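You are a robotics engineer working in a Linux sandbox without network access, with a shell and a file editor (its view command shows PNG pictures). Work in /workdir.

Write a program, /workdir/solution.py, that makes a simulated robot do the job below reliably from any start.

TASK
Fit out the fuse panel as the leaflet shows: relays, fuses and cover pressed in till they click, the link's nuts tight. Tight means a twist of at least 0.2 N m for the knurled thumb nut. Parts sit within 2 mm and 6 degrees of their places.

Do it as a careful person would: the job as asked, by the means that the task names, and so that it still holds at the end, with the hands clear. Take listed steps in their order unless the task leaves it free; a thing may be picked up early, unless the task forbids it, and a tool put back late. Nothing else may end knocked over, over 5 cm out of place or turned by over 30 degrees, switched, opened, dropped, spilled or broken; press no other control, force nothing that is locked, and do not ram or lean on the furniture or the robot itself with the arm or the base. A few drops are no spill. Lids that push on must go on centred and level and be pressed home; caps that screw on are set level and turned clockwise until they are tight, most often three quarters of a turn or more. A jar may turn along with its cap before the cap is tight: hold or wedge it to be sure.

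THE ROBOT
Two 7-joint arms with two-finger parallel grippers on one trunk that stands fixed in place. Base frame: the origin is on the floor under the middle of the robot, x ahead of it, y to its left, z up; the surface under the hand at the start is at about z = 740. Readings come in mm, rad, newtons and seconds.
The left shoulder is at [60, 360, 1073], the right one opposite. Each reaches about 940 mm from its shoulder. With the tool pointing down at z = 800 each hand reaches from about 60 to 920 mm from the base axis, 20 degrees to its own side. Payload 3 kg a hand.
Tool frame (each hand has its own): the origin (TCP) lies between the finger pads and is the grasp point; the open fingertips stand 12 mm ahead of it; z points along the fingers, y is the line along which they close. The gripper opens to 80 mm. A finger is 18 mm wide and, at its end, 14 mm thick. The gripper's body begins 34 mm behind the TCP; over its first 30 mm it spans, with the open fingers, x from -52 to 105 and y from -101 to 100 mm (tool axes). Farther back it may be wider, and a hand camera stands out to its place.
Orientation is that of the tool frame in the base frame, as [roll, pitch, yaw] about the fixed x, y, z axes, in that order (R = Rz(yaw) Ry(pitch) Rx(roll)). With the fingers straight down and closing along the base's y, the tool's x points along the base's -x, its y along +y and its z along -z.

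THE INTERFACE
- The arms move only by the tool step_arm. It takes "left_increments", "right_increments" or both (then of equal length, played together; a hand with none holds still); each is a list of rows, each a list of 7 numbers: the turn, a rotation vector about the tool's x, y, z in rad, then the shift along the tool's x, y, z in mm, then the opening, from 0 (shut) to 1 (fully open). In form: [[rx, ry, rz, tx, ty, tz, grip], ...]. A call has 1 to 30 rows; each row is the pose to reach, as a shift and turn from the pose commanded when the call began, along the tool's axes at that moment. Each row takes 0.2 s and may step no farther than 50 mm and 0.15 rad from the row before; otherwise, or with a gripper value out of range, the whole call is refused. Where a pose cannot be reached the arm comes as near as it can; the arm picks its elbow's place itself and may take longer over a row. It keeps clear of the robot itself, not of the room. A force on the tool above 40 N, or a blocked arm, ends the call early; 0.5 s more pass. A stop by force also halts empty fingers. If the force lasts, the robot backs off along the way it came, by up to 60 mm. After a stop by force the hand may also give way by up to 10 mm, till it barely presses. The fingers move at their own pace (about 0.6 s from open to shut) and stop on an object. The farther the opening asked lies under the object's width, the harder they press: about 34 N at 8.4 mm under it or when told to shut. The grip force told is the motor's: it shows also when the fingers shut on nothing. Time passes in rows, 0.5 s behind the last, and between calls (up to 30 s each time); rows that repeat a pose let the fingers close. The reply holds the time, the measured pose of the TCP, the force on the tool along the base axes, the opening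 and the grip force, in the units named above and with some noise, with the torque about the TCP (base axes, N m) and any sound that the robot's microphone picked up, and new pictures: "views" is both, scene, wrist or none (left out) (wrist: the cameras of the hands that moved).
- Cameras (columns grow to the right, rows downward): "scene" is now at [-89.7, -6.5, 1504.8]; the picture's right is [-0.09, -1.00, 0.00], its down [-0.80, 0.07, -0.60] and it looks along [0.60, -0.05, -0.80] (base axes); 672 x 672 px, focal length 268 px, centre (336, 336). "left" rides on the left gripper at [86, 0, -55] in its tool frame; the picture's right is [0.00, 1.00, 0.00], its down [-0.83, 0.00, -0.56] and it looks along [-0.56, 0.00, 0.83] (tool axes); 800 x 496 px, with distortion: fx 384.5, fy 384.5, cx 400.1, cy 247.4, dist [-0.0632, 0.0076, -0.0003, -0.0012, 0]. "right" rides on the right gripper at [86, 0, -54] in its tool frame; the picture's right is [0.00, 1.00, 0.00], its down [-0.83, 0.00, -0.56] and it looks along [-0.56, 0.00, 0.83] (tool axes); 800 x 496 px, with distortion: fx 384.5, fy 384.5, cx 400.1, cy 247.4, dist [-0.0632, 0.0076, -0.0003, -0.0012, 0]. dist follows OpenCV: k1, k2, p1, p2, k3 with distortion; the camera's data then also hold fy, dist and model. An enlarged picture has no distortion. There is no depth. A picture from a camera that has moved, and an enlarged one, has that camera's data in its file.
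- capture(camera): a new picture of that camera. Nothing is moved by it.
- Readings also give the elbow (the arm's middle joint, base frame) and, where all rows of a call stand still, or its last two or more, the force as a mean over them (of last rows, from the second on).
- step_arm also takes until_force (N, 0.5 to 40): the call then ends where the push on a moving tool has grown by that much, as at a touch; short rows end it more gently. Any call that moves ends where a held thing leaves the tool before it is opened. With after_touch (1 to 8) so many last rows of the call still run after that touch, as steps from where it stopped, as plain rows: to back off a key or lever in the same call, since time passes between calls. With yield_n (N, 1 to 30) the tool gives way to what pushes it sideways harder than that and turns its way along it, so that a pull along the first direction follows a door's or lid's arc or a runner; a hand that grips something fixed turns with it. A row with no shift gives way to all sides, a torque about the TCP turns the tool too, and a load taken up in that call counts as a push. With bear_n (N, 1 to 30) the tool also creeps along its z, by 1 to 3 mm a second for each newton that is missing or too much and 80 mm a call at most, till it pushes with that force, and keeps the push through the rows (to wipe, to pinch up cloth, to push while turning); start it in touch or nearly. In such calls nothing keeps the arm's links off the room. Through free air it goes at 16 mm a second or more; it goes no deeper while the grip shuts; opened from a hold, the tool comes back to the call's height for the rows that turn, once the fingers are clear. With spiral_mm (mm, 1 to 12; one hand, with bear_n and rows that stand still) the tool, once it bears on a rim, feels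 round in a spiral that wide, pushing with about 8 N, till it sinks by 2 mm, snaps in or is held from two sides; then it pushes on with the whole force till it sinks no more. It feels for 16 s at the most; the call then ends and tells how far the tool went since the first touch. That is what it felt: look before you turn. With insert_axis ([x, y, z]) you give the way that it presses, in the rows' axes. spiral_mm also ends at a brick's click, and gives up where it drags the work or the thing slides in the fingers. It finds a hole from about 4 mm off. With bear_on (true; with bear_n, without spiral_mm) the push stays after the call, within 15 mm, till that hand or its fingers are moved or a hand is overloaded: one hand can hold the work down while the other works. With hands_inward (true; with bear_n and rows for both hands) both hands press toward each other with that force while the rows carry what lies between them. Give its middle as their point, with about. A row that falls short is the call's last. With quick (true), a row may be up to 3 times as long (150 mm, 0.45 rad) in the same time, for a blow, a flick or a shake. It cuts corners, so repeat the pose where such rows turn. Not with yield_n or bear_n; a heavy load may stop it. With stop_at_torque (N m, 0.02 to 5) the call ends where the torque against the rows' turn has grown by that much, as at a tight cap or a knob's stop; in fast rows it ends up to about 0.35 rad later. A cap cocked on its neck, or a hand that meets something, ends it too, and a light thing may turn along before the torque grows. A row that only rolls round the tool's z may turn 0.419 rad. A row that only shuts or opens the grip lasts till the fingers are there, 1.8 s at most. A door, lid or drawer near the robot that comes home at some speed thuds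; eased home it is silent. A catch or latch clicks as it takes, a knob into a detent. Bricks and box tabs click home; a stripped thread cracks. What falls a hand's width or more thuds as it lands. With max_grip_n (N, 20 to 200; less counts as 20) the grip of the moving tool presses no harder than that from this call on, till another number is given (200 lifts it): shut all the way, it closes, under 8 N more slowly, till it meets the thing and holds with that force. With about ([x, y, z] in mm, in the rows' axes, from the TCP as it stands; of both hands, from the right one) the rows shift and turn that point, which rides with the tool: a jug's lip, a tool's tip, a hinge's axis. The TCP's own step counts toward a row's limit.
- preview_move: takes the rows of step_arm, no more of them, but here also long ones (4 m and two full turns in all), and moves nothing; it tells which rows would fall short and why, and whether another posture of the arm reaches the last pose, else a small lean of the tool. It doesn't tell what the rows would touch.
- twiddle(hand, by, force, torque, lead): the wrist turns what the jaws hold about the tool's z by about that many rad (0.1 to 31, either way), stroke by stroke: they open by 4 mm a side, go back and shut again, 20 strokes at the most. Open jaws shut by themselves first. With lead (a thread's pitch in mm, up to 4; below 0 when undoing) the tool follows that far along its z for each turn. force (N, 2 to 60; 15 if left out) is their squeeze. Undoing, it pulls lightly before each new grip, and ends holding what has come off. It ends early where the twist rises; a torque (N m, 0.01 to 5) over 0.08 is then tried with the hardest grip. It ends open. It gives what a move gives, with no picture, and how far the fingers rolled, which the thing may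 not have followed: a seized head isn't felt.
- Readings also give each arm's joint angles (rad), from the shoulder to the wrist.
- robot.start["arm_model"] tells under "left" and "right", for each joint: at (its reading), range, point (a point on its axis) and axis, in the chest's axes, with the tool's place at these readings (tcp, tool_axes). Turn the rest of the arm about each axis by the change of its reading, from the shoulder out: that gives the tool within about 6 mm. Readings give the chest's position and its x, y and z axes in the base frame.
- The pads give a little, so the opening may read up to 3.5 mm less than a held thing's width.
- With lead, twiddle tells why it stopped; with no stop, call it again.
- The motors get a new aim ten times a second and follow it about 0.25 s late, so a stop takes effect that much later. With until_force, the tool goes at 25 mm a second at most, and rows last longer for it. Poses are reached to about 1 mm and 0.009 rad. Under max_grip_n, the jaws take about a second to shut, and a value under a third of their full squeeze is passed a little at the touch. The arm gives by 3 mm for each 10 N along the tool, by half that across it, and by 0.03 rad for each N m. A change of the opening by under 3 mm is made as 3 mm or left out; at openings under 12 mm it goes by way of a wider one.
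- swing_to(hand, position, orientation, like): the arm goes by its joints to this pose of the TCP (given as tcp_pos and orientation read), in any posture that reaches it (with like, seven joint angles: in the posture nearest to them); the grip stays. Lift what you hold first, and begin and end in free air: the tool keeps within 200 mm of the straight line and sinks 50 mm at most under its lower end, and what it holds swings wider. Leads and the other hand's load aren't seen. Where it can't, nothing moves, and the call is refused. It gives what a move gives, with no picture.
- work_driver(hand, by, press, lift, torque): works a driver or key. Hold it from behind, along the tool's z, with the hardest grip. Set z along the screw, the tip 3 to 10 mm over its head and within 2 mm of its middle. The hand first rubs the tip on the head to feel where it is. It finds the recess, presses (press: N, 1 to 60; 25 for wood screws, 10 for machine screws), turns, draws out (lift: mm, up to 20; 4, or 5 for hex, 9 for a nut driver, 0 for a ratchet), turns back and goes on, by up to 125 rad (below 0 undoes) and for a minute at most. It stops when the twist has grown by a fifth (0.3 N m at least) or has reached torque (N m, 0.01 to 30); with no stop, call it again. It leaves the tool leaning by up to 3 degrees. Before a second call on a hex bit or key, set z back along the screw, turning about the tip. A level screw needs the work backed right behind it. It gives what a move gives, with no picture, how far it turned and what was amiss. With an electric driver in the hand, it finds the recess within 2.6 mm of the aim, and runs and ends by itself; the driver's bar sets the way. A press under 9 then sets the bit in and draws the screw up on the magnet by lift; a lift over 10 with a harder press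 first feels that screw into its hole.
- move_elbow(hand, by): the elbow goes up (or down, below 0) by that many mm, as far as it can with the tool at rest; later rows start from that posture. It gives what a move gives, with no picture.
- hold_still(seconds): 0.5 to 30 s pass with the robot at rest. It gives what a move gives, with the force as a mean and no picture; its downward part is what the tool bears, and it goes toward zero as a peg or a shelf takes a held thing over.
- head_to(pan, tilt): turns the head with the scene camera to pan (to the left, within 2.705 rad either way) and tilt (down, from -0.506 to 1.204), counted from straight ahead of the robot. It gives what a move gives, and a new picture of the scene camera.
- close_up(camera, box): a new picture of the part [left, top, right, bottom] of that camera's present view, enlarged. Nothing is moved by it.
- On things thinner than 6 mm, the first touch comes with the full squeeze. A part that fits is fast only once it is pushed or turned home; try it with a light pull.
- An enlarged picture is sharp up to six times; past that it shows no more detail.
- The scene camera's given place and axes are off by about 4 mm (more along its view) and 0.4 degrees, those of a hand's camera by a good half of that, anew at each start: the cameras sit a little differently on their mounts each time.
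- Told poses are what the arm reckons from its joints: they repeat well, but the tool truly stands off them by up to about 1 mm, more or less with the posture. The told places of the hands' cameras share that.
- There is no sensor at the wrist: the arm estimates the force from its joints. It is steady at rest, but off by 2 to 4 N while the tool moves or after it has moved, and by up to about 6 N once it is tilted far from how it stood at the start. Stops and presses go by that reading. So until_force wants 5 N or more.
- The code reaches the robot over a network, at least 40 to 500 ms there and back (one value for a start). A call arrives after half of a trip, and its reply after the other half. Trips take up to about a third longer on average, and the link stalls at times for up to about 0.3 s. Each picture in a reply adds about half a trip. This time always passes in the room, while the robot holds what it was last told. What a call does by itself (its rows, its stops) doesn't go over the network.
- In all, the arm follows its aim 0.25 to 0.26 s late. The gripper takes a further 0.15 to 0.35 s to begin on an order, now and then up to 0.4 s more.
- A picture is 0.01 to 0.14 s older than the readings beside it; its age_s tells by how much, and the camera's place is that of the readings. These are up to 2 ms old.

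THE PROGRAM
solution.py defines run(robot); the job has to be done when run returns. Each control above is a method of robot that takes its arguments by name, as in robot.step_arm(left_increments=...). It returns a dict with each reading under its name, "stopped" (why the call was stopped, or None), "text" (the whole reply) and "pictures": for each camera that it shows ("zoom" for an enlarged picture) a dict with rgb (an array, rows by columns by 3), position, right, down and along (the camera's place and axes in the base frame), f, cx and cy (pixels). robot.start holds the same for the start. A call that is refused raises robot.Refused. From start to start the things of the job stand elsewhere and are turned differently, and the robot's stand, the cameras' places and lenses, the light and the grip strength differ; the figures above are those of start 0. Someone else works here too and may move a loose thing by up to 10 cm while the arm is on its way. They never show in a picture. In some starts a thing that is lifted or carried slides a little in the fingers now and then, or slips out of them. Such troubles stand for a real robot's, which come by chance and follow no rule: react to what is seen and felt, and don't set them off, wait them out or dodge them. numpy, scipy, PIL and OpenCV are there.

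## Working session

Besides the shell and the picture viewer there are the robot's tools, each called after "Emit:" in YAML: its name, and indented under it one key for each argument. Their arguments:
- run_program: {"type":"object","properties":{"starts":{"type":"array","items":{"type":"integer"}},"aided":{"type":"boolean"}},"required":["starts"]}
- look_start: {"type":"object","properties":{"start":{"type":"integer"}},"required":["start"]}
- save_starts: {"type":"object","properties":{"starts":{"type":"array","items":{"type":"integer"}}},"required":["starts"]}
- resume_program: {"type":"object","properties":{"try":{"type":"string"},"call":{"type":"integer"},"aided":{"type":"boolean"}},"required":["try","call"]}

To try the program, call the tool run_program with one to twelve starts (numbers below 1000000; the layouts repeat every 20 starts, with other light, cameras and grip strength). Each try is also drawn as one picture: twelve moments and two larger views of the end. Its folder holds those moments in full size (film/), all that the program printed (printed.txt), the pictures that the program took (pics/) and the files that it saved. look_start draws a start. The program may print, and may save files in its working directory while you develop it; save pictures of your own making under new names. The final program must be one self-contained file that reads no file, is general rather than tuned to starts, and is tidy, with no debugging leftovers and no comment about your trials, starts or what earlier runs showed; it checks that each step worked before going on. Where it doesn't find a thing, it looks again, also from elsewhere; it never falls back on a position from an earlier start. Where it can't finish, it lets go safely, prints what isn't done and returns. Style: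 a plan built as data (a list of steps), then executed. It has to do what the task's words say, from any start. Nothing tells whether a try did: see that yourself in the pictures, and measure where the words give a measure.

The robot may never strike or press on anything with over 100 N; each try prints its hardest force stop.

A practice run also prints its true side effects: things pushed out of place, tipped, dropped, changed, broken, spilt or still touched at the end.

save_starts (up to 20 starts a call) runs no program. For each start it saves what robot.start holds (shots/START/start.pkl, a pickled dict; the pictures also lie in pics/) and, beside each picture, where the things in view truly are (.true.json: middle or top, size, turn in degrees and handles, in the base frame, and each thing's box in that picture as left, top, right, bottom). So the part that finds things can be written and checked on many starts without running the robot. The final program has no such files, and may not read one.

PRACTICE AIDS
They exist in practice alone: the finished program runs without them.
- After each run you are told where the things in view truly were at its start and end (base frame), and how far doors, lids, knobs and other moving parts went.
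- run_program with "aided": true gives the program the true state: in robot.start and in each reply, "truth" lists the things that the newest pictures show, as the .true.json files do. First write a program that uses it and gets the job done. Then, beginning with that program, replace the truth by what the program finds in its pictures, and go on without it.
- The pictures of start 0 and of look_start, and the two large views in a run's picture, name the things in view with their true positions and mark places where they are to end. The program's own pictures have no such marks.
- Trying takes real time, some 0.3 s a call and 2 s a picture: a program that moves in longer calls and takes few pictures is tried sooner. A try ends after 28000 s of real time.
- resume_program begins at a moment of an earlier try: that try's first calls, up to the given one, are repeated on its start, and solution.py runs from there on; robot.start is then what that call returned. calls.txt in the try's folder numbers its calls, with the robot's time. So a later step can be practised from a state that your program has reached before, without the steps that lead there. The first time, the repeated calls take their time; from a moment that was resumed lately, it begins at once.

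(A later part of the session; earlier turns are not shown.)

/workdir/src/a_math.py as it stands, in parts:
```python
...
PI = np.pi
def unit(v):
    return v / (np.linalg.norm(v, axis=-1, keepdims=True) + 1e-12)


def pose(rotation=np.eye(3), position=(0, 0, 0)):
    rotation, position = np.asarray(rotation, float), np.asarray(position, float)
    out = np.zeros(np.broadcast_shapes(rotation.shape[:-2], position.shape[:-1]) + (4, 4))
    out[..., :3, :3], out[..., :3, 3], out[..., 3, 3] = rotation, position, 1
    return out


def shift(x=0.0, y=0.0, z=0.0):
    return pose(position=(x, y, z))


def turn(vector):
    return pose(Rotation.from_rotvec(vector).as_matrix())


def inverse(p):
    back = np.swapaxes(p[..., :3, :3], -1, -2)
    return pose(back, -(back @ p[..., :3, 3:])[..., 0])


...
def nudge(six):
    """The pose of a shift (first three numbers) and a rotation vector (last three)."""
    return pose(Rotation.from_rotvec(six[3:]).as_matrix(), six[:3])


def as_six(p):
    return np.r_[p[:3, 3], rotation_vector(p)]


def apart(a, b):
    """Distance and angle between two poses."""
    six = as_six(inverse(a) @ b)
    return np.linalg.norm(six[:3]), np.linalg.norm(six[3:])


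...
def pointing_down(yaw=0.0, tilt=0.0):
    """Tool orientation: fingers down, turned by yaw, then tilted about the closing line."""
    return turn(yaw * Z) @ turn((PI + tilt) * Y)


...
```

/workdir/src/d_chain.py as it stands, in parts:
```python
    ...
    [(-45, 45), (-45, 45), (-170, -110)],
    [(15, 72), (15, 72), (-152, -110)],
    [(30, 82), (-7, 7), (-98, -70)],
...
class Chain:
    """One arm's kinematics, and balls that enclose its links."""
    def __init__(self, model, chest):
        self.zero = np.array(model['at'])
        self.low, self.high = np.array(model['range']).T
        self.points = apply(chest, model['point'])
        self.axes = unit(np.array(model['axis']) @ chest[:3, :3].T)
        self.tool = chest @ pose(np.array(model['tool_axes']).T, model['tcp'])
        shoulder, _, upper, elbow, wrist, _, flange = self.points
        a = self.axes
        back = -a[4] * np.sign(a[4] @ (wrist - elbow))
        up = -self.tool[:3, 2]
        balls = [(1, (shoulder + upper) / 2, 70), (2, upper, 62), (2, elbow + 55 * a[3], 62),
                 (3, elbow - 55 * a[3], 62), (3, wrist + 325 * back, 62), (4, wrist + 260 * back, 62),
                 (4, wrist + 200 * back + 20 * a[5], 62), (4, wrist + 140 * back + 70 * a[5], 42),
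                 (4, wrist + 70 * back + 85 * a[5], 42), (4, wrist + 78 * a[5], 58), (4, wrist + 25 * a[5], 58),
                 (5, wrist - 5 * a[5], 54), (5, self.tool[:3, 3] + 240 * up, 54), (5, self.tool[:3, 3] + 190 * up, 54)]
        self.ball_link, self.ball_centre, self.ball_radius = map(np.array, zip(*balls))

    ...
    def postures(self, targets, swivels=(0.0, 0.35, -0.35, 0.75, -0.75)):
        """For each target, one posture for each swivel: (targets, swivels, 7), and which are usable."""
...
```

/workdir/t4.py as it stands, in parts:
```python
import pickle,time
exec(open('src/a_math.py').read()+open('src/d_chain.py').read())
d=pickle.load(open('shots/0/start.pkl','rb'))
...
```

View /workdir/v/a.png

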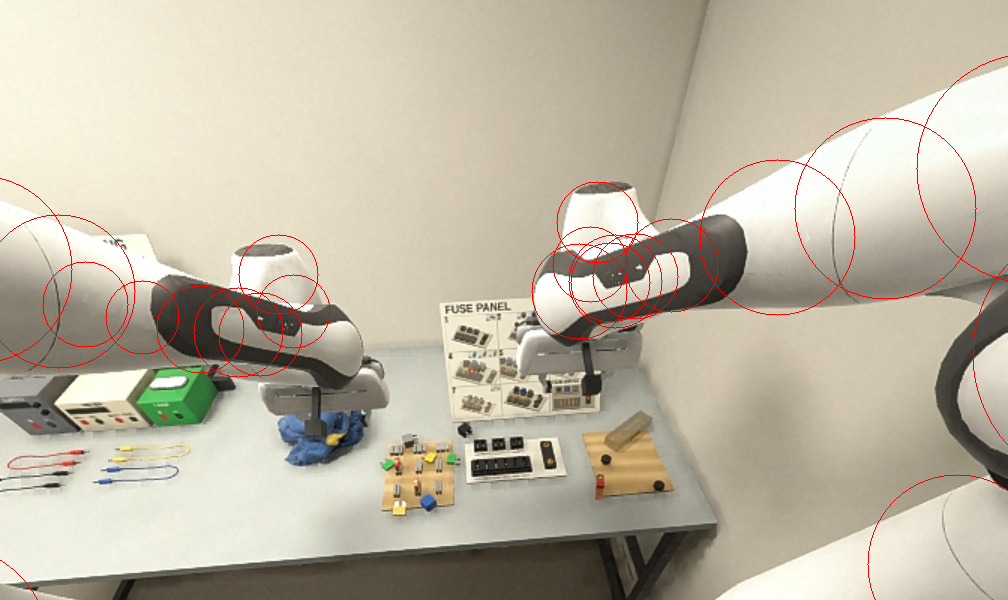

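```bash
cd /workdir; python3 - <<'EOF'
s=open('src/d_chain.py').read()
s=s.replace("[(15, 72), (15, 72), (-152, -110)]","[(15, 72), (-72, 72), (-152, -110)]")
s=s.replace("        a = self.axes\n","        a = self.axes * np.sign(self.axes[0, 2])\n")
open('src/d_chain.py','w').write(s)
EOF
cat > xlib.py <<'EOF'
import pickle
np.set_printoptions(precision=2,suppress=True,linewidth=170)
class A:
    def __init__(s,r,h):
        s.r=r;s.h=h;s.c=Chain(r.start['arm_model'][h],shift(0,0,1073));s.take(r.start);s.g=s.gap
    def take(s,o):
        s.o=o;h=s.h;s.T=pose(Rotation.from_euler('xyz',o[h+'_orientation']).as_matrix(),o[h+'_tcp_pos']);s.q=np.array(o[h+'_joint angles']);s.gap=o[h+'_finger_gap'];s.F=np.array(o[h+'_ft_force'])
        return o
    def say(s,tag):
        o=s.o;extra=[l for l in o['text'].split('\n') if not l.startswith(('left_','right_','chest','head pan','clock','left joints','right joints'))]
        print(tag,s.h,'t',o['clock'],s.T[:3,3],'F',s.F,'M',o[s.h+'_ft_torque'],'gap',s.gap,o[s.h+'_grasp_force'],extra)
    def go(s,T=None,g=None,step=30,hold=0,tag='go',**kw):
        T=s.T if T is None else T
        if g is not None:s.g=g
        d,a=apart(s.T,T);n=max(1,int(np.ceil(max(d/step,a/0.13))));six=as_six(inverse(s.T)@T)
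        rows=[[*map(float,six[3:]*k/n),*map(float,six[:3]*k/n),s.g/80] for k in list(range(1,n+1))+[n]*hold]
        s.take(s.r.step_arm(**{s.h+'_increments':rows},**kw));s.say(tag);
        if tag=='go':print('    miss',as_six(inverse(T)@s.T)*[1,1,1,1e3,1e3,1e3])
    def swing(s,T,sw=0.0):
        q,ok=s.c.postures(T,(sw,));print('plan',q[0,0],ok)
        s.take(s.r.swing_to(hand=s.h,position=T[:3,3].tolist(),orientation=Rotation.from_matrix(T[:3,:3]).as_euler('xyz').tolist(),like=q[0,0].tolist()));s.say('swing');print('    q',s.q,'miss',as_six(inverse(T)@s.T)*[1,1,1,1e3,1e3,1e3])
    def zoom(s,box=(250,300,550,490)): return s.r.close_up(camera=s.h,box=list(box))
def frame(z,y,p): z=unit(np.array(z,float));y=unit(np.array(y,float));return pose(np.c_[np.cross(y,z),y,z],p)
EOF
cat > e1.py <<'EOF'
def run(robot):
    L=A(robot,'left');R=A(robot,'right')
    jobs=[('relay',nudge(np.array([500.92,126.04,758,1.4617,-0.6958,-0.6883])),0,28,13.5,12,shift(678,-54,740)@pointing_down(0)),
          ('fuse',nudge(np.array([652.97,124.26,750.4,0.8695,-1.3796,0.8738])),1,29.1,10.8,4.45,shift(602,-18,740)@pointing_down(PI/2))]
    for name,P,ax,w,hz,ht,goal in jobs:
        up=P[:3,2];y=np.cross(-Z,-up)
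        G=frame(-Z,y,P[:3,3]+up*(hz-11-9)+Z*(max(-ht+1+12,2) if name=='fuse' else 4))
        print('cam toward blades',G[:3,0]@up)
        L.go(g=w+9)
        L.swing(shift(z=80)@G)
        L.go(shift(z=15)@G);L.go(G,step=5,until_force=8)
        L.go(g=0,tag='shut')
        L.go(shift(z=80)@G);L.zoom()
        inA=inverse(G)@frame(-up,-y,P[:3,3]+up*(hz+12-10))   # taker's tool in giver's tool
        print(inA)
        TA=shift(500,0,870)@pointing_down(-PI/2,0)@turn(PI/4*Y)
        if TA[1,2]>0: TA=shift(500,0,870)@pointing_down(-PI/2,0)@turn(-PI/4*Y)
        L.swing(TA)
        TB=L.T@inA;print(TB)
        R.go(g=w+9)
        R.swing(TB@shift(z=-70))
        R.zoom((250,150,550,340))
        R.go(TB@shift(z=-20));R.go(TB,step=5,until_force=8)
        R.zoom();L.zoom()
        robot.close_up(camera='scene',box=[270,250,382,362])
        R.go(g=0,tag='shut');L.go(tag='hold')
        L.go(g=w+12,tag='open');R.go(tag='hold')
        L.go(L.T@shift(z=-60));R.zoom()
        L.swing(shift(480,250,950)@pointing_down(-1))
        top=(25+11+27 if name=='relay' else 27.2+12.7+21.6)+2
        R.swing(shift(z=top+40)@goal)
        R.go(shift(z=top+2)@goal);R.go(shift(z=top+2)@goal)
        R.zoom((200,200,600,490))
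        R.go(shift(z=top-25)@goal,step=2,until_force=6,tag='down')
        R.go(tag='still',hold=2)
        for k in range(8):
            R.go(shift(z=-1.5)@R.T,hold=3,tag='push')
            if R.F[2]>30:break
        R.zoom((200,200,600,490))
        R.go(g=w+7,tag='open');R.go(shift(z=60)@R.T);R.zoom((250,150,550,340))
        R.swing(shift(480,-250,950)@pointing_down(1))
EOF
cat src/a_math.py src/d_chain.py xlib.py e1.py > solution.py
```

```text
(no output)
```

Emit:
run_program:
  starts: [0]
  aided: true

```text
start 0: the program ran to its end; ended at 126 s after 84 calls; force stops 0; side effects: none; picture: runs/006_start0/film.png
truly, at the start (base frame, mm): copper battery link middle [517.0, -287.0, 752.0], turned -106.0 degrees; black plug-in relay middle [742.0, 30.0, 752.0], turned 131.0 degrees; blue plug-in relay middle [505.0, 130.0, 758.0], turned -51.0 degrees; grey plug-in relay middle [716.0, 177.0, 758.0], turned -164.0 degrees; green blade fuse middle [642.0, 65.0, 750.0], turned -95.0 degrees; yellow blade fuse middle [497.0, 194.0, 750.0], turned 180.0 degrees; red blade fuse middle [620.0, 203.0, 764.0], turned -90.0 degrees; yellow blade fuse middle [655.0, 130.0, 750.0], turned 63.0 degrees; orange blade fuse middle [550.0, 153.0, 764.0], turned -90.0 degrees; green blade fuse middle [643.0, 236.0, 750.0], turned 101.0 degrees; knurled thumb nut middle [494.0, -423.0, 757.0], turned -173.0 degrees; knurled thumb nut middle [591.0, -319.0, 757.0], turned 115.0 degrees; clear fuse cover middle [689.0, -405.0, 761.0], turned -53.0 degrees; fuse rack board middle [610.0, 153.0, 750.0], turned -90.0 degrees; fuse panel plate middle [630.0, -90.0, 755.0], turned -90.0 degrees; link parts board middle [600.0, -376.0, 743.0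], turned -89.0 degrees
truly, at the end (base frame, mm): copper battery link middle [517.0, -287.0, 752.0], turned -106.0 degrees; black plug-in relay middle [742.0, 30.0, 752.0], turned 131.0 degrees; blue plug-in relay middle [735.0, -63.0, 759.0], turned -60.0 degrees; grey plug-in relay middle [717.0, 177.0, 758.0], turned -164.0 degrees; green blade fuse middle [643.0, 64.0, 750.0], turned -94.0 degrees; yellow blade fuse middle [497.0, 195.0, 749.0], turned 178.0 degrees; red blade fuse middle [621.0, 202.0, 764.0], turned -90.0 degrees; yellow blade fuse middle [657.0, 129.0, 750.0], turned 57.0 degrees; orange blade fuse middle [551.0, 152.0, 764.0], turned -90.0 degrees; green blade fuse middle [644.0, 235.0, 750.0], turned 99.0 degrees; knurled thumb nut middle [494.0, -423.0, 757.0], turned -173.0 degrees; knurled thumb nut middle [591.0, -319.0, 757.0], turned 115.0 degrees; clear fuse cover middle [689.0, -405.0, 761.0], turned -53.0 degrees; fuse rack board middle [612.0, 152.0, 750.0], turned -90.0 degrees; link parts board middle [600.0, -376.0, 743.0], turned -89.0 degrees; fuse panel plate middle [630.0, -90.0, 755.0], turned -90.0 degrees
.4 -0.2] M [-0.04, -0.23, 0.19] gap 41.5 0.1 []
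hold right t 91.8 [499.5 -21.6 879.7] F [-2.5 -1.5  1.9] M [0.12, -0.14, -0.21] gap 0.0 25.4 []
go left t 92.9 [499.9  42.5 912.2] F [-2.  -1.1 -0.8] M [0.11, -0.33, 0.24] gap 41.5 0.1 []
    miss [ 0.11  0.26 -0.1   0.    0.    0.  ]
plan [ 0.26 -0.15 -0.    2.59  0.    0.7  -0.74] [[ True]]
swing left t 96.3 [479.9 250.6 950. ] F [1.5 0.6 0.9] M [-0.01, 0.06, -0.03] gap 41.5 0.0 []
    q [ 0.24 -0.15  0.02  2.59  0.01  0.7  -0.75] miss [ 0.56  0.24  0.    1.59 -2.   -2.41]
plan [ 0.56  0.58 -0.    1.86 -0.    0.7  -1.01] [[ True]]
swing right t 99.3 [601.5 -18.5 843.2] F [-0.6  0.1  0.3] M [0.08, -0.07, -0.01] gap 0.0 26.2 []
    q [ 0.55  0.58  0.01  1.86 -0.01  0.69 -1.01] miss [ 0.5   0.5   0.3  -0.41 -4.   -3.8 ]
go right t 100.4 [601.8 -18.1 805.8] F [-0.9 -0.9  1.1] M [0.2, 0.0, 0.09] gap 0.0 25.5 []
    miss [ 0.1   0.2  -0.3  -0.61  5.    5.21]
go right t 101.5 [602.4 -17.5 805. ] F [-1.7  0.   0.9] M [0.13, -0.05, -0.09] gap 0.0 26.3 []
    miss [-0.5  -0.4   0.5  -0.41 -2.   -3.8 ]
down right t 105.5 [602.1 -18.2 779.6] F [-1.6  1.4  5.1] M [0.1, -0.16, 0.02] gap 0.0 25.8 []
still right t 106.9 [602.1 -18.2 779.5] F [-1.1  0.9  5.1] M [0.03, -0.15, 0.04] gap 0.0 26.0 []
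push right t 108.5 [602.1 -18.2 779.5] F [-2.2  0.   7.4] M [0.03, -0.13, 0.04] gap 0.0 25.4 []
push right t 110.0 [602.1 -18.2 779.5] F [-3.2 -0.7  9.4] M [0.04, -0.12, 0.03] gap 0.0 26.1 []
push right t 111.6 [602.1 -18.2 779.5] F [-4.6 -1.8 13.7] M [0.02, -0.08, 0.04] gap 0.0 26.1 []
push right t 113.2 [602.1 -18.2 779.5] F [-5.6 -2.5 15.8] M [0.01, -0.07, 0.03] gap 0.0 25.6 []
push right t 114.8 [602.1 -18.2 779.5] F [-7.3 -3.6 20. ] M [0.0, -0.04, 0.05] gap 0.0 25.0 []
push right t 116.3 [602.1 -18.2 779.5] F [-8.2 -4.2 22. ] M [0.0, -0.02, 0.05] gap 0.0 25.8 []
push right t 118.0 [602.2 -18.2 779.5] F [-9.8 -5.4 26.2] M [-0.02, 0.02, 0.04] gap 0.0 25.9 []
push right t 119.5 [602.2 -18.2 779.5] F [-10.7  -5.9  28.2] M [-0.04, 0.03, 0.05] gap 0.0 25.5 []
open right t 122.3 [602.3 -18.2 779.6] F [-0.4  0.9  1.6] M [-0.04, -0.07, 0.01] gap 36.0 0.1 []
go right t 123.5 [601.5 -18.4 826.8] F [ 0.6 -0.6  0.1] M [0.21, 0.1, 0.04] gap 36.0 0.1 []
    miss [ 0.2  0.8 12.8  0.   2.  -0. ]
plan [ 0.26 -0.15  0.    2.59 -0.    0.7  -0.74] [[ True]]
swing right t 126.2 [ 479.8 -250.   950.6] F [-0.9  0.2  1.3] M [0.18, -0.01, 0.12] gap 36.0 0.1 []
    q [ 0.26 -0.15 -0.01  2.59 -0.01  0.7  -0.74] miss [ 0.11  0.17 -0.6   3.59 -2.    0.41]
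```

```bash
cd /workdir; head -95 runs/006_start0/printed.txt | cut -c1-330; cat > sheet.py <<'EOF'
import sys,glob,cv2,numpy as np
d=sys.argv[1];f=sorted(glob.glob(glob.glob(f'runs/{d}*')[0]+'/pics/*.png'));f=[x for x in f if '000_' not in x]
if len(sys.argv)>2 and sys.argv[2]!='all':
    want=[]
    for t in sys.argv[2].split(','):
        a=t.split('-');want+=list(range(int(a[0]),int(a[-1])+1))
    f=[x for x in f if int(x.split('/')[-1].split('_')[0]) in want]
n=int(sys.argv[3]) if len(sys.argv)>3 else 3
w=1500//n;h=w*5//8;ims=[]
for x in f:
    im=cv2.imread(x);im=im if im.shape[0]==im.shape[1] else im[::-1,::-1];im=(255*(im/255.)**0.75).astype('u1')
    s=min(w/im.shape[1],h/im.shape[0]);im=cv2.resize(im,None,fx=s,fy=s,interpolation=cv2.INTER_AREA);o=np.zeros((h,w,3),'u1');o[:im.shape[0],:im.shape[1]]=im[:h,:w]
    cv2.putText(o,x.split('/')[-1][:-4],(3,15),0,0.5,(0,0,255),1);ims.append(o)
while len(ims)%n: ims.append(ims[0]*0)
cv2.imwrite('v/a.png',np.vstack([np.hstack(ims[i:i+n]) for i in range(0,len(ims),n)]))
EOF
python3 sheet.py 006 all 4
```

```text
cam toward blades -0.9999851903290166
go left t 1.6 [ 502.3  245.7 1017. ] F [ 0.2 -0.3  0.1] M [0.01, 0.03, 0.0] gap 37.0 0.0 []
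    miss [ 0.1 -0.2 -0.   0.   0.   0. ]
plan [ 0.48  0.28 -0.    2.39  0.    0.47 -1.98] [[ True]]
swing left t 5.6 [506.  130.  842.3] F [-0.3 -0.7 -0.6] M [0.08, -0.17, -0.04] gap 37.0 0.1 []
    q [ 0.43  0.28  0.04  2.39 -0.03  0.48 -1.96] miss [-0.06  0.15 -0.26  3.59 -0.01 -3.21]
go left t 7.0 [506.5 129.8 776.6] F [0.9 1.8 1.4] M [-0.19, 0.1, 0.03] gap 37.0 0.0 []
    miss [ 0.2   0.62  0.44 -6.59 -1.99 -2.21]
go left t 8.3 [506.2 130.3 772.1] F [0.  1.9 1.5] M [-0.22, 0.01, -0.07] gap 37.0 0.0 ["stopped in row 3 (left hand): the force on the tool changed by as much as was asked; the commanded pose now lies on the row's line, as far along as the tool got"]
    miss [  0.28   0.04 -10.06  -3.6    2.99   2.8 ]
shut left t 9.7 [506.1 130.2 772.1] F [-0.1  1.   1.1] M [-0.2, 0.03, -0.09] gap 27.0 34.2 []
go left t 11.5 [505.6 130.1 842.7] F [ 0.9  1.6 -0.8] M [-0.16, -0.03, -0.06] gap 27.0 33.8 []
    miss [-0.31 -0.18 -0.66 -1.59 -2.    2.79]
[[  0.01  -0.     1.   -22.  ]
 [ -0.    -1.    -0.    -0.  ]
 [  1.     0.    -0.01   4.12]
 [  0.     0.     0.     1.  ]]
plan [ 0.6   0.34 -0.    2.25  1.52  0.62 -2.31] [[ True]]
swing left t 15.0 [500.1  -0.2 870.2] F [-1.8  0.7  0.5] M [0.12, -0.17, 0.18] gap 27.0 34.3 []
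    q [ 0.56  0.34  0.04  2.25  1.51  0.62 -2.31] miss [-0.28  0.1  -0.    2.86 -0.6   1.27]
[[ -0.    -1.     0.   500.06]
 [ -0.7    0.     0.71 -18.66]
 [ -0.71   0.    -0.7  882.85]
 [  0.     0.     0.     1.  ]]
go right t 17.1 [ 499.9 -178.  1066.4] F [0.  1.1 1.8] M [-0.02, 0.02, -0.08] gap 37.5 0.0 []
    miss [ 0.1 -0.3 -0.1  0.   0.   0. ]
plan [ 0.45  0.12  0.    2.4   1.33  0.72 -2.21] [[ True]]
swing right t 21.6 [500.  -68.4 932.2] F [-1.4 -1.2  2.6] M [-0.12, -0.07, -0.14] gap 37.5 0.0 []
    q [ 0.41  0.12  0.05  2.4   1.32  0.71 -2.21] miss [-0.06 -0.03 -0.06  0.24 -1.77  2.21]
go right t 23.1 [500.1 -32.7 896.8] F [-0.7 -0.9  0.7] M [0.02, 0.07, -0.04] gap 37.5 0.0 []
    miss [-0.03 -0.07  0.21  1.87 -0.76 -1.31]
go right t 24.7 [500.2 -19.  882.8] F [-1.6  0.6  0.7] M [-0.07, -0.11, -0.14] gap 37.5 0.0 []
    miss [ 0.28 -0.14 -0.2   3.03  1.23 -4.13]
shut right t 27.3 [500.3 -19.2 882.9] F [-1.6 -0.9  0.9] M [-0.05, 0.04, -0.15] gap 27.0 34.0 []
hold left t 28.3 [500.1   0.3 870.1] F [-3.1  0.7 -0.5] M [0.01, -0.46, 0.25] gap 27.0 33.8 []
open left t 29.7 [500.1   0.3 870.1] F [-2.9  0.7 -0.1] M [-0.02, -0.44, 0.23] gap 40.0 0.1 []
hold right t 30.7 [500.3 -19.1 882.8] F [-1.6 -1.   0.8] M [-0.02, 0.03, -0.14] gap 27.0 33.9 []
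go left t 31.9 [499.9  41.9 911.6] F [-2.8  1.6 -0.6] M [-0.08, -0.25, 0.15] gap 40.0 0.0 []
    miss [ 0.04 -0.37  1.24 -2.   -1.    0.  ]
plan [ 0.26 -0.15 -0.    2.59  0.    0.7  -0.74] [[ True]]
swing left t 35.3 [479.6 250.1 950.1] F [0.3 0.9 0.6] M [0.06, -0.16, -0.08] gap 40.0 0.0 []
    q [ 0.26 -0.15  0.    2.59  0.01  0.7  -0.75] miss [ 0.3  -0.28 -0.1   1.6  -3.    3.6 ]
plan [ 0.46  0.71 -0.    1.63 -0.    0.8   0.46] [[ True]]
swing right t 40.0 [677.9 -54.6 845.1] F [-0.6  0.2  1.4] M [0.1, -0.05, -0.03] gap 27.0 33.9 []
    q [0.46 0.7  0.   1.64 0.   0.8  0.46] miss [ 0.1  -0.6  -0.1  -1.59 -2.   -1.59]
go right t 41.2 [677.9 -53.8 807.4] F [-0.2  1.5  3.6] M [0.0, -0.09, 0.04] gap 27.0 34.5 []
    miss [ 0.1   0.2  -0.4  -1.59 -2.   -1.59]
go right t 42.2 [677.8 -54.1 807. ] F [-0.9  0.8  3. ] M [0.01, -0.17, 0.04] gap 27.0 33.4 []
    miss [ 0.2  -0.1   0.   -1.59 -2.   -1.59]
down right t 44.2 [678.2 -53.7 805.5] F [0.7 1.7 3.3] M [-0.02, 0.1, 0.01] gap 27.0 33.8 ["stopped in row 4 (right hand): the force on the tool changed by as much as was asked; the commanded pose now lies on the row's line, as far along as the tool got"]
still right t 45.5 [678.2 -53.7 805.5] F [0.5 1.9 3.4] M [-0.03, 0.09, 0.03] gap 27.0 34.0 []
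push right t 47.1 [678.4 -53.7 805.4] F [-0.5  1.2  7.3] M [-0.02, 0.17, 0.03] gap 27.0 33.8 []
push right t 48.7 [678.5 -53.6 805.5] F [-1.2  0.8  8.4] M [-0.06, 0.21, 0.08] gap 27.0 34.8 []
push right t 50.3 [678.7 -53.5 805.5] F [-1.6  0.5 10.1] M [-0.07, 0.27, 0.09] gap 27.0 34.1 []
push right t 51.9 [678.7 -53.5 805.5] F [-1.2 -0.3 13.2] M [-0.07, 0.3, 0.09] gap 27.0 33.7 []
push right t 53.5 [679.  -53.5 805.5] F [-1.6 -0.8 16.6] M [-0.07, 0.36, 0.12] gap 27.0 33.5 []
push right t 55.2 [679.9 -53.6 805.1] F [-1.4 -1.8 16.7] M [0.03, 0.26, 0.06] gap 27.0 33.9 []
push right t 56.7 [680.4 -53.6 804.8] F [-0.5 -2.  17.3] M [0.04, 0.27, 0.1] gap 27.0 33.9 []
push right t 58.3 [681.4 -53.5 804. ] F [-0.9 -1.7 17.7] M [-0.04, 0.18, 0.13] gap 27.0 33.9 []
open right t 60.6 [681.3 -53.4 804. ] F [0.4 0.5 0.8] M [0.05, 0.07, 0.0] gap 35.0 0.1 []
go right t 62.0 [677.6 -54.1 853.4] F [0.4 0.  0.6] M [0.14, -0.08, 0.02] gap 35.0 0.1 []
    miss [ 3.67 -0.68 10.61  0.    0.    0.  ]
plan [ 0.26 -0.15  0.    2.59 -0.    0.7  -0.74] [[ True]]
swing right t 64.9 [ 479.4 -250.4  950.3] F [-0.9  0.5  2. ] M [0.14, -0.04, -0.03] gap 35.0 0.1 []
    q [ 0.27 -0.15 -0.02  2.59 -0.    0.7  -0.74] miss [ 0.66  0.29 -0.3  -0.59 -2.    0.41]
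cam toward blades -0.9999605634349253
go left t 66.4 [479.6 249.8 950.1] F [-0.3  0.3  1.2] M [0.0, -0.12, -0.15] gap 37.0 0.0 []
    miss [-0.25 -0.16  0.    0.01 -1.    2.  ]
plan [ 0.36  0.59 -0.    1.87  0.    0.69 -1.66] [[ True]]
swing left t 68.6 [657.6 132.5 838.3] F [-0.3  1.5  1.8] M [-0.18, 0.04, -0.15] gap 37.0 0.1 []
    q [ 0.34  0.59  0.03  1.87 -0.03  0.69 -1.63] miss [ 0.23  0.6   0.57  1.59  2.   -1.74]
go left t 69.9 [656.9 132.3 775. ] F [1.3 2.2 0.4] M [-0.15, 0.09, 0.02] gap 37.0 0.0 []
    miss [-0.25  0.05 -1.13  1.59  2.    0.26]
go left t 71.3 [656.5 132.4 772.3] F [0.4 3.  1.2] M [-0.24, 0.05, -0.08] gap 37.2 0.8 ["stopped in row 3 (left hand): the force on the tool changed by as much as was asked; the commanded pose now lies on the row's line, as far along as the tool got"]
    miss [ -0.33  -0.35 -13.43   0.59  -5.     0.26]
shut left t 72.9 [656.5 132.5 772.3] F [0.6 2.1 0. ] M [-0.24, -0.01, -0.06] gap 0.0 25.0 []
go left t 74.2 [656.2 132.1 838.7] F [ 2.4  2.2 -1.8] M [-0.14, 0.27, -0.24] gap 0.0 25.6 []
    miss [-0.73 -0.49  0.17  0.41  4.    0.26]
[[ -0.01   0.     1.   -22.  ]
 [  0.    -1.     0.     0.  ]
 [  1.     0.     0.01   8.35]
 [  0.     0.     0.     1.  ]]
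plan [ 0.6   0.34 -0.    2.25  1.52  0.62 -2.31] [[ True]]
swing left t 77.8 [499.4  -0.1 869.8] F [ 0.4  1.8 -0.3] M [-0.07, -0.1, 0.08] gap 0.0 25.3 []
    q [ 0.58  0.34  0.02  2.25  1.52  0.62 -2.32] miss [ 0.07 -0.6   0.21 -0.32 -0.6   1.27]
[[  0.    -1.     0.   499.37]
 [ -0.71   0.     0.7  -21.56]
 [ -0.7   -0.    -0.71 879.46]
 [  0.     0.     0.     1.  ]]
go right t 79.3 [ 479.9 -250.   950.1] F [-0.2 -0.8  1.6] M [0.21, 0.02, 0.01] gap 38.0 0.0 []
    miss [-0.61 -0.2   0.2   0.   -0.    1.  ]
plan [ 0.46  0.12  0.    2.4   1.31  0.71 -2.2 ] [[ True]]
swing right t 82.2 [499.1 -70.3 929.4] F [-0.8 -1.5  1.7] M [0.04, 0.01, -0.12] gap 38.0 0.1 []
    q [ 0.42  0.12  0.04  2.4   1.31  0.7  -2.21] miss [-0.18  0.19  0.22  1.06 -1.09 -0.97]
go right t 83.8 [499.2 -35.3 893.7] F [-0.9 -1.1  1.9] M [-0.04, -0.06, -0.12] gap 38.0 0.1 []
```

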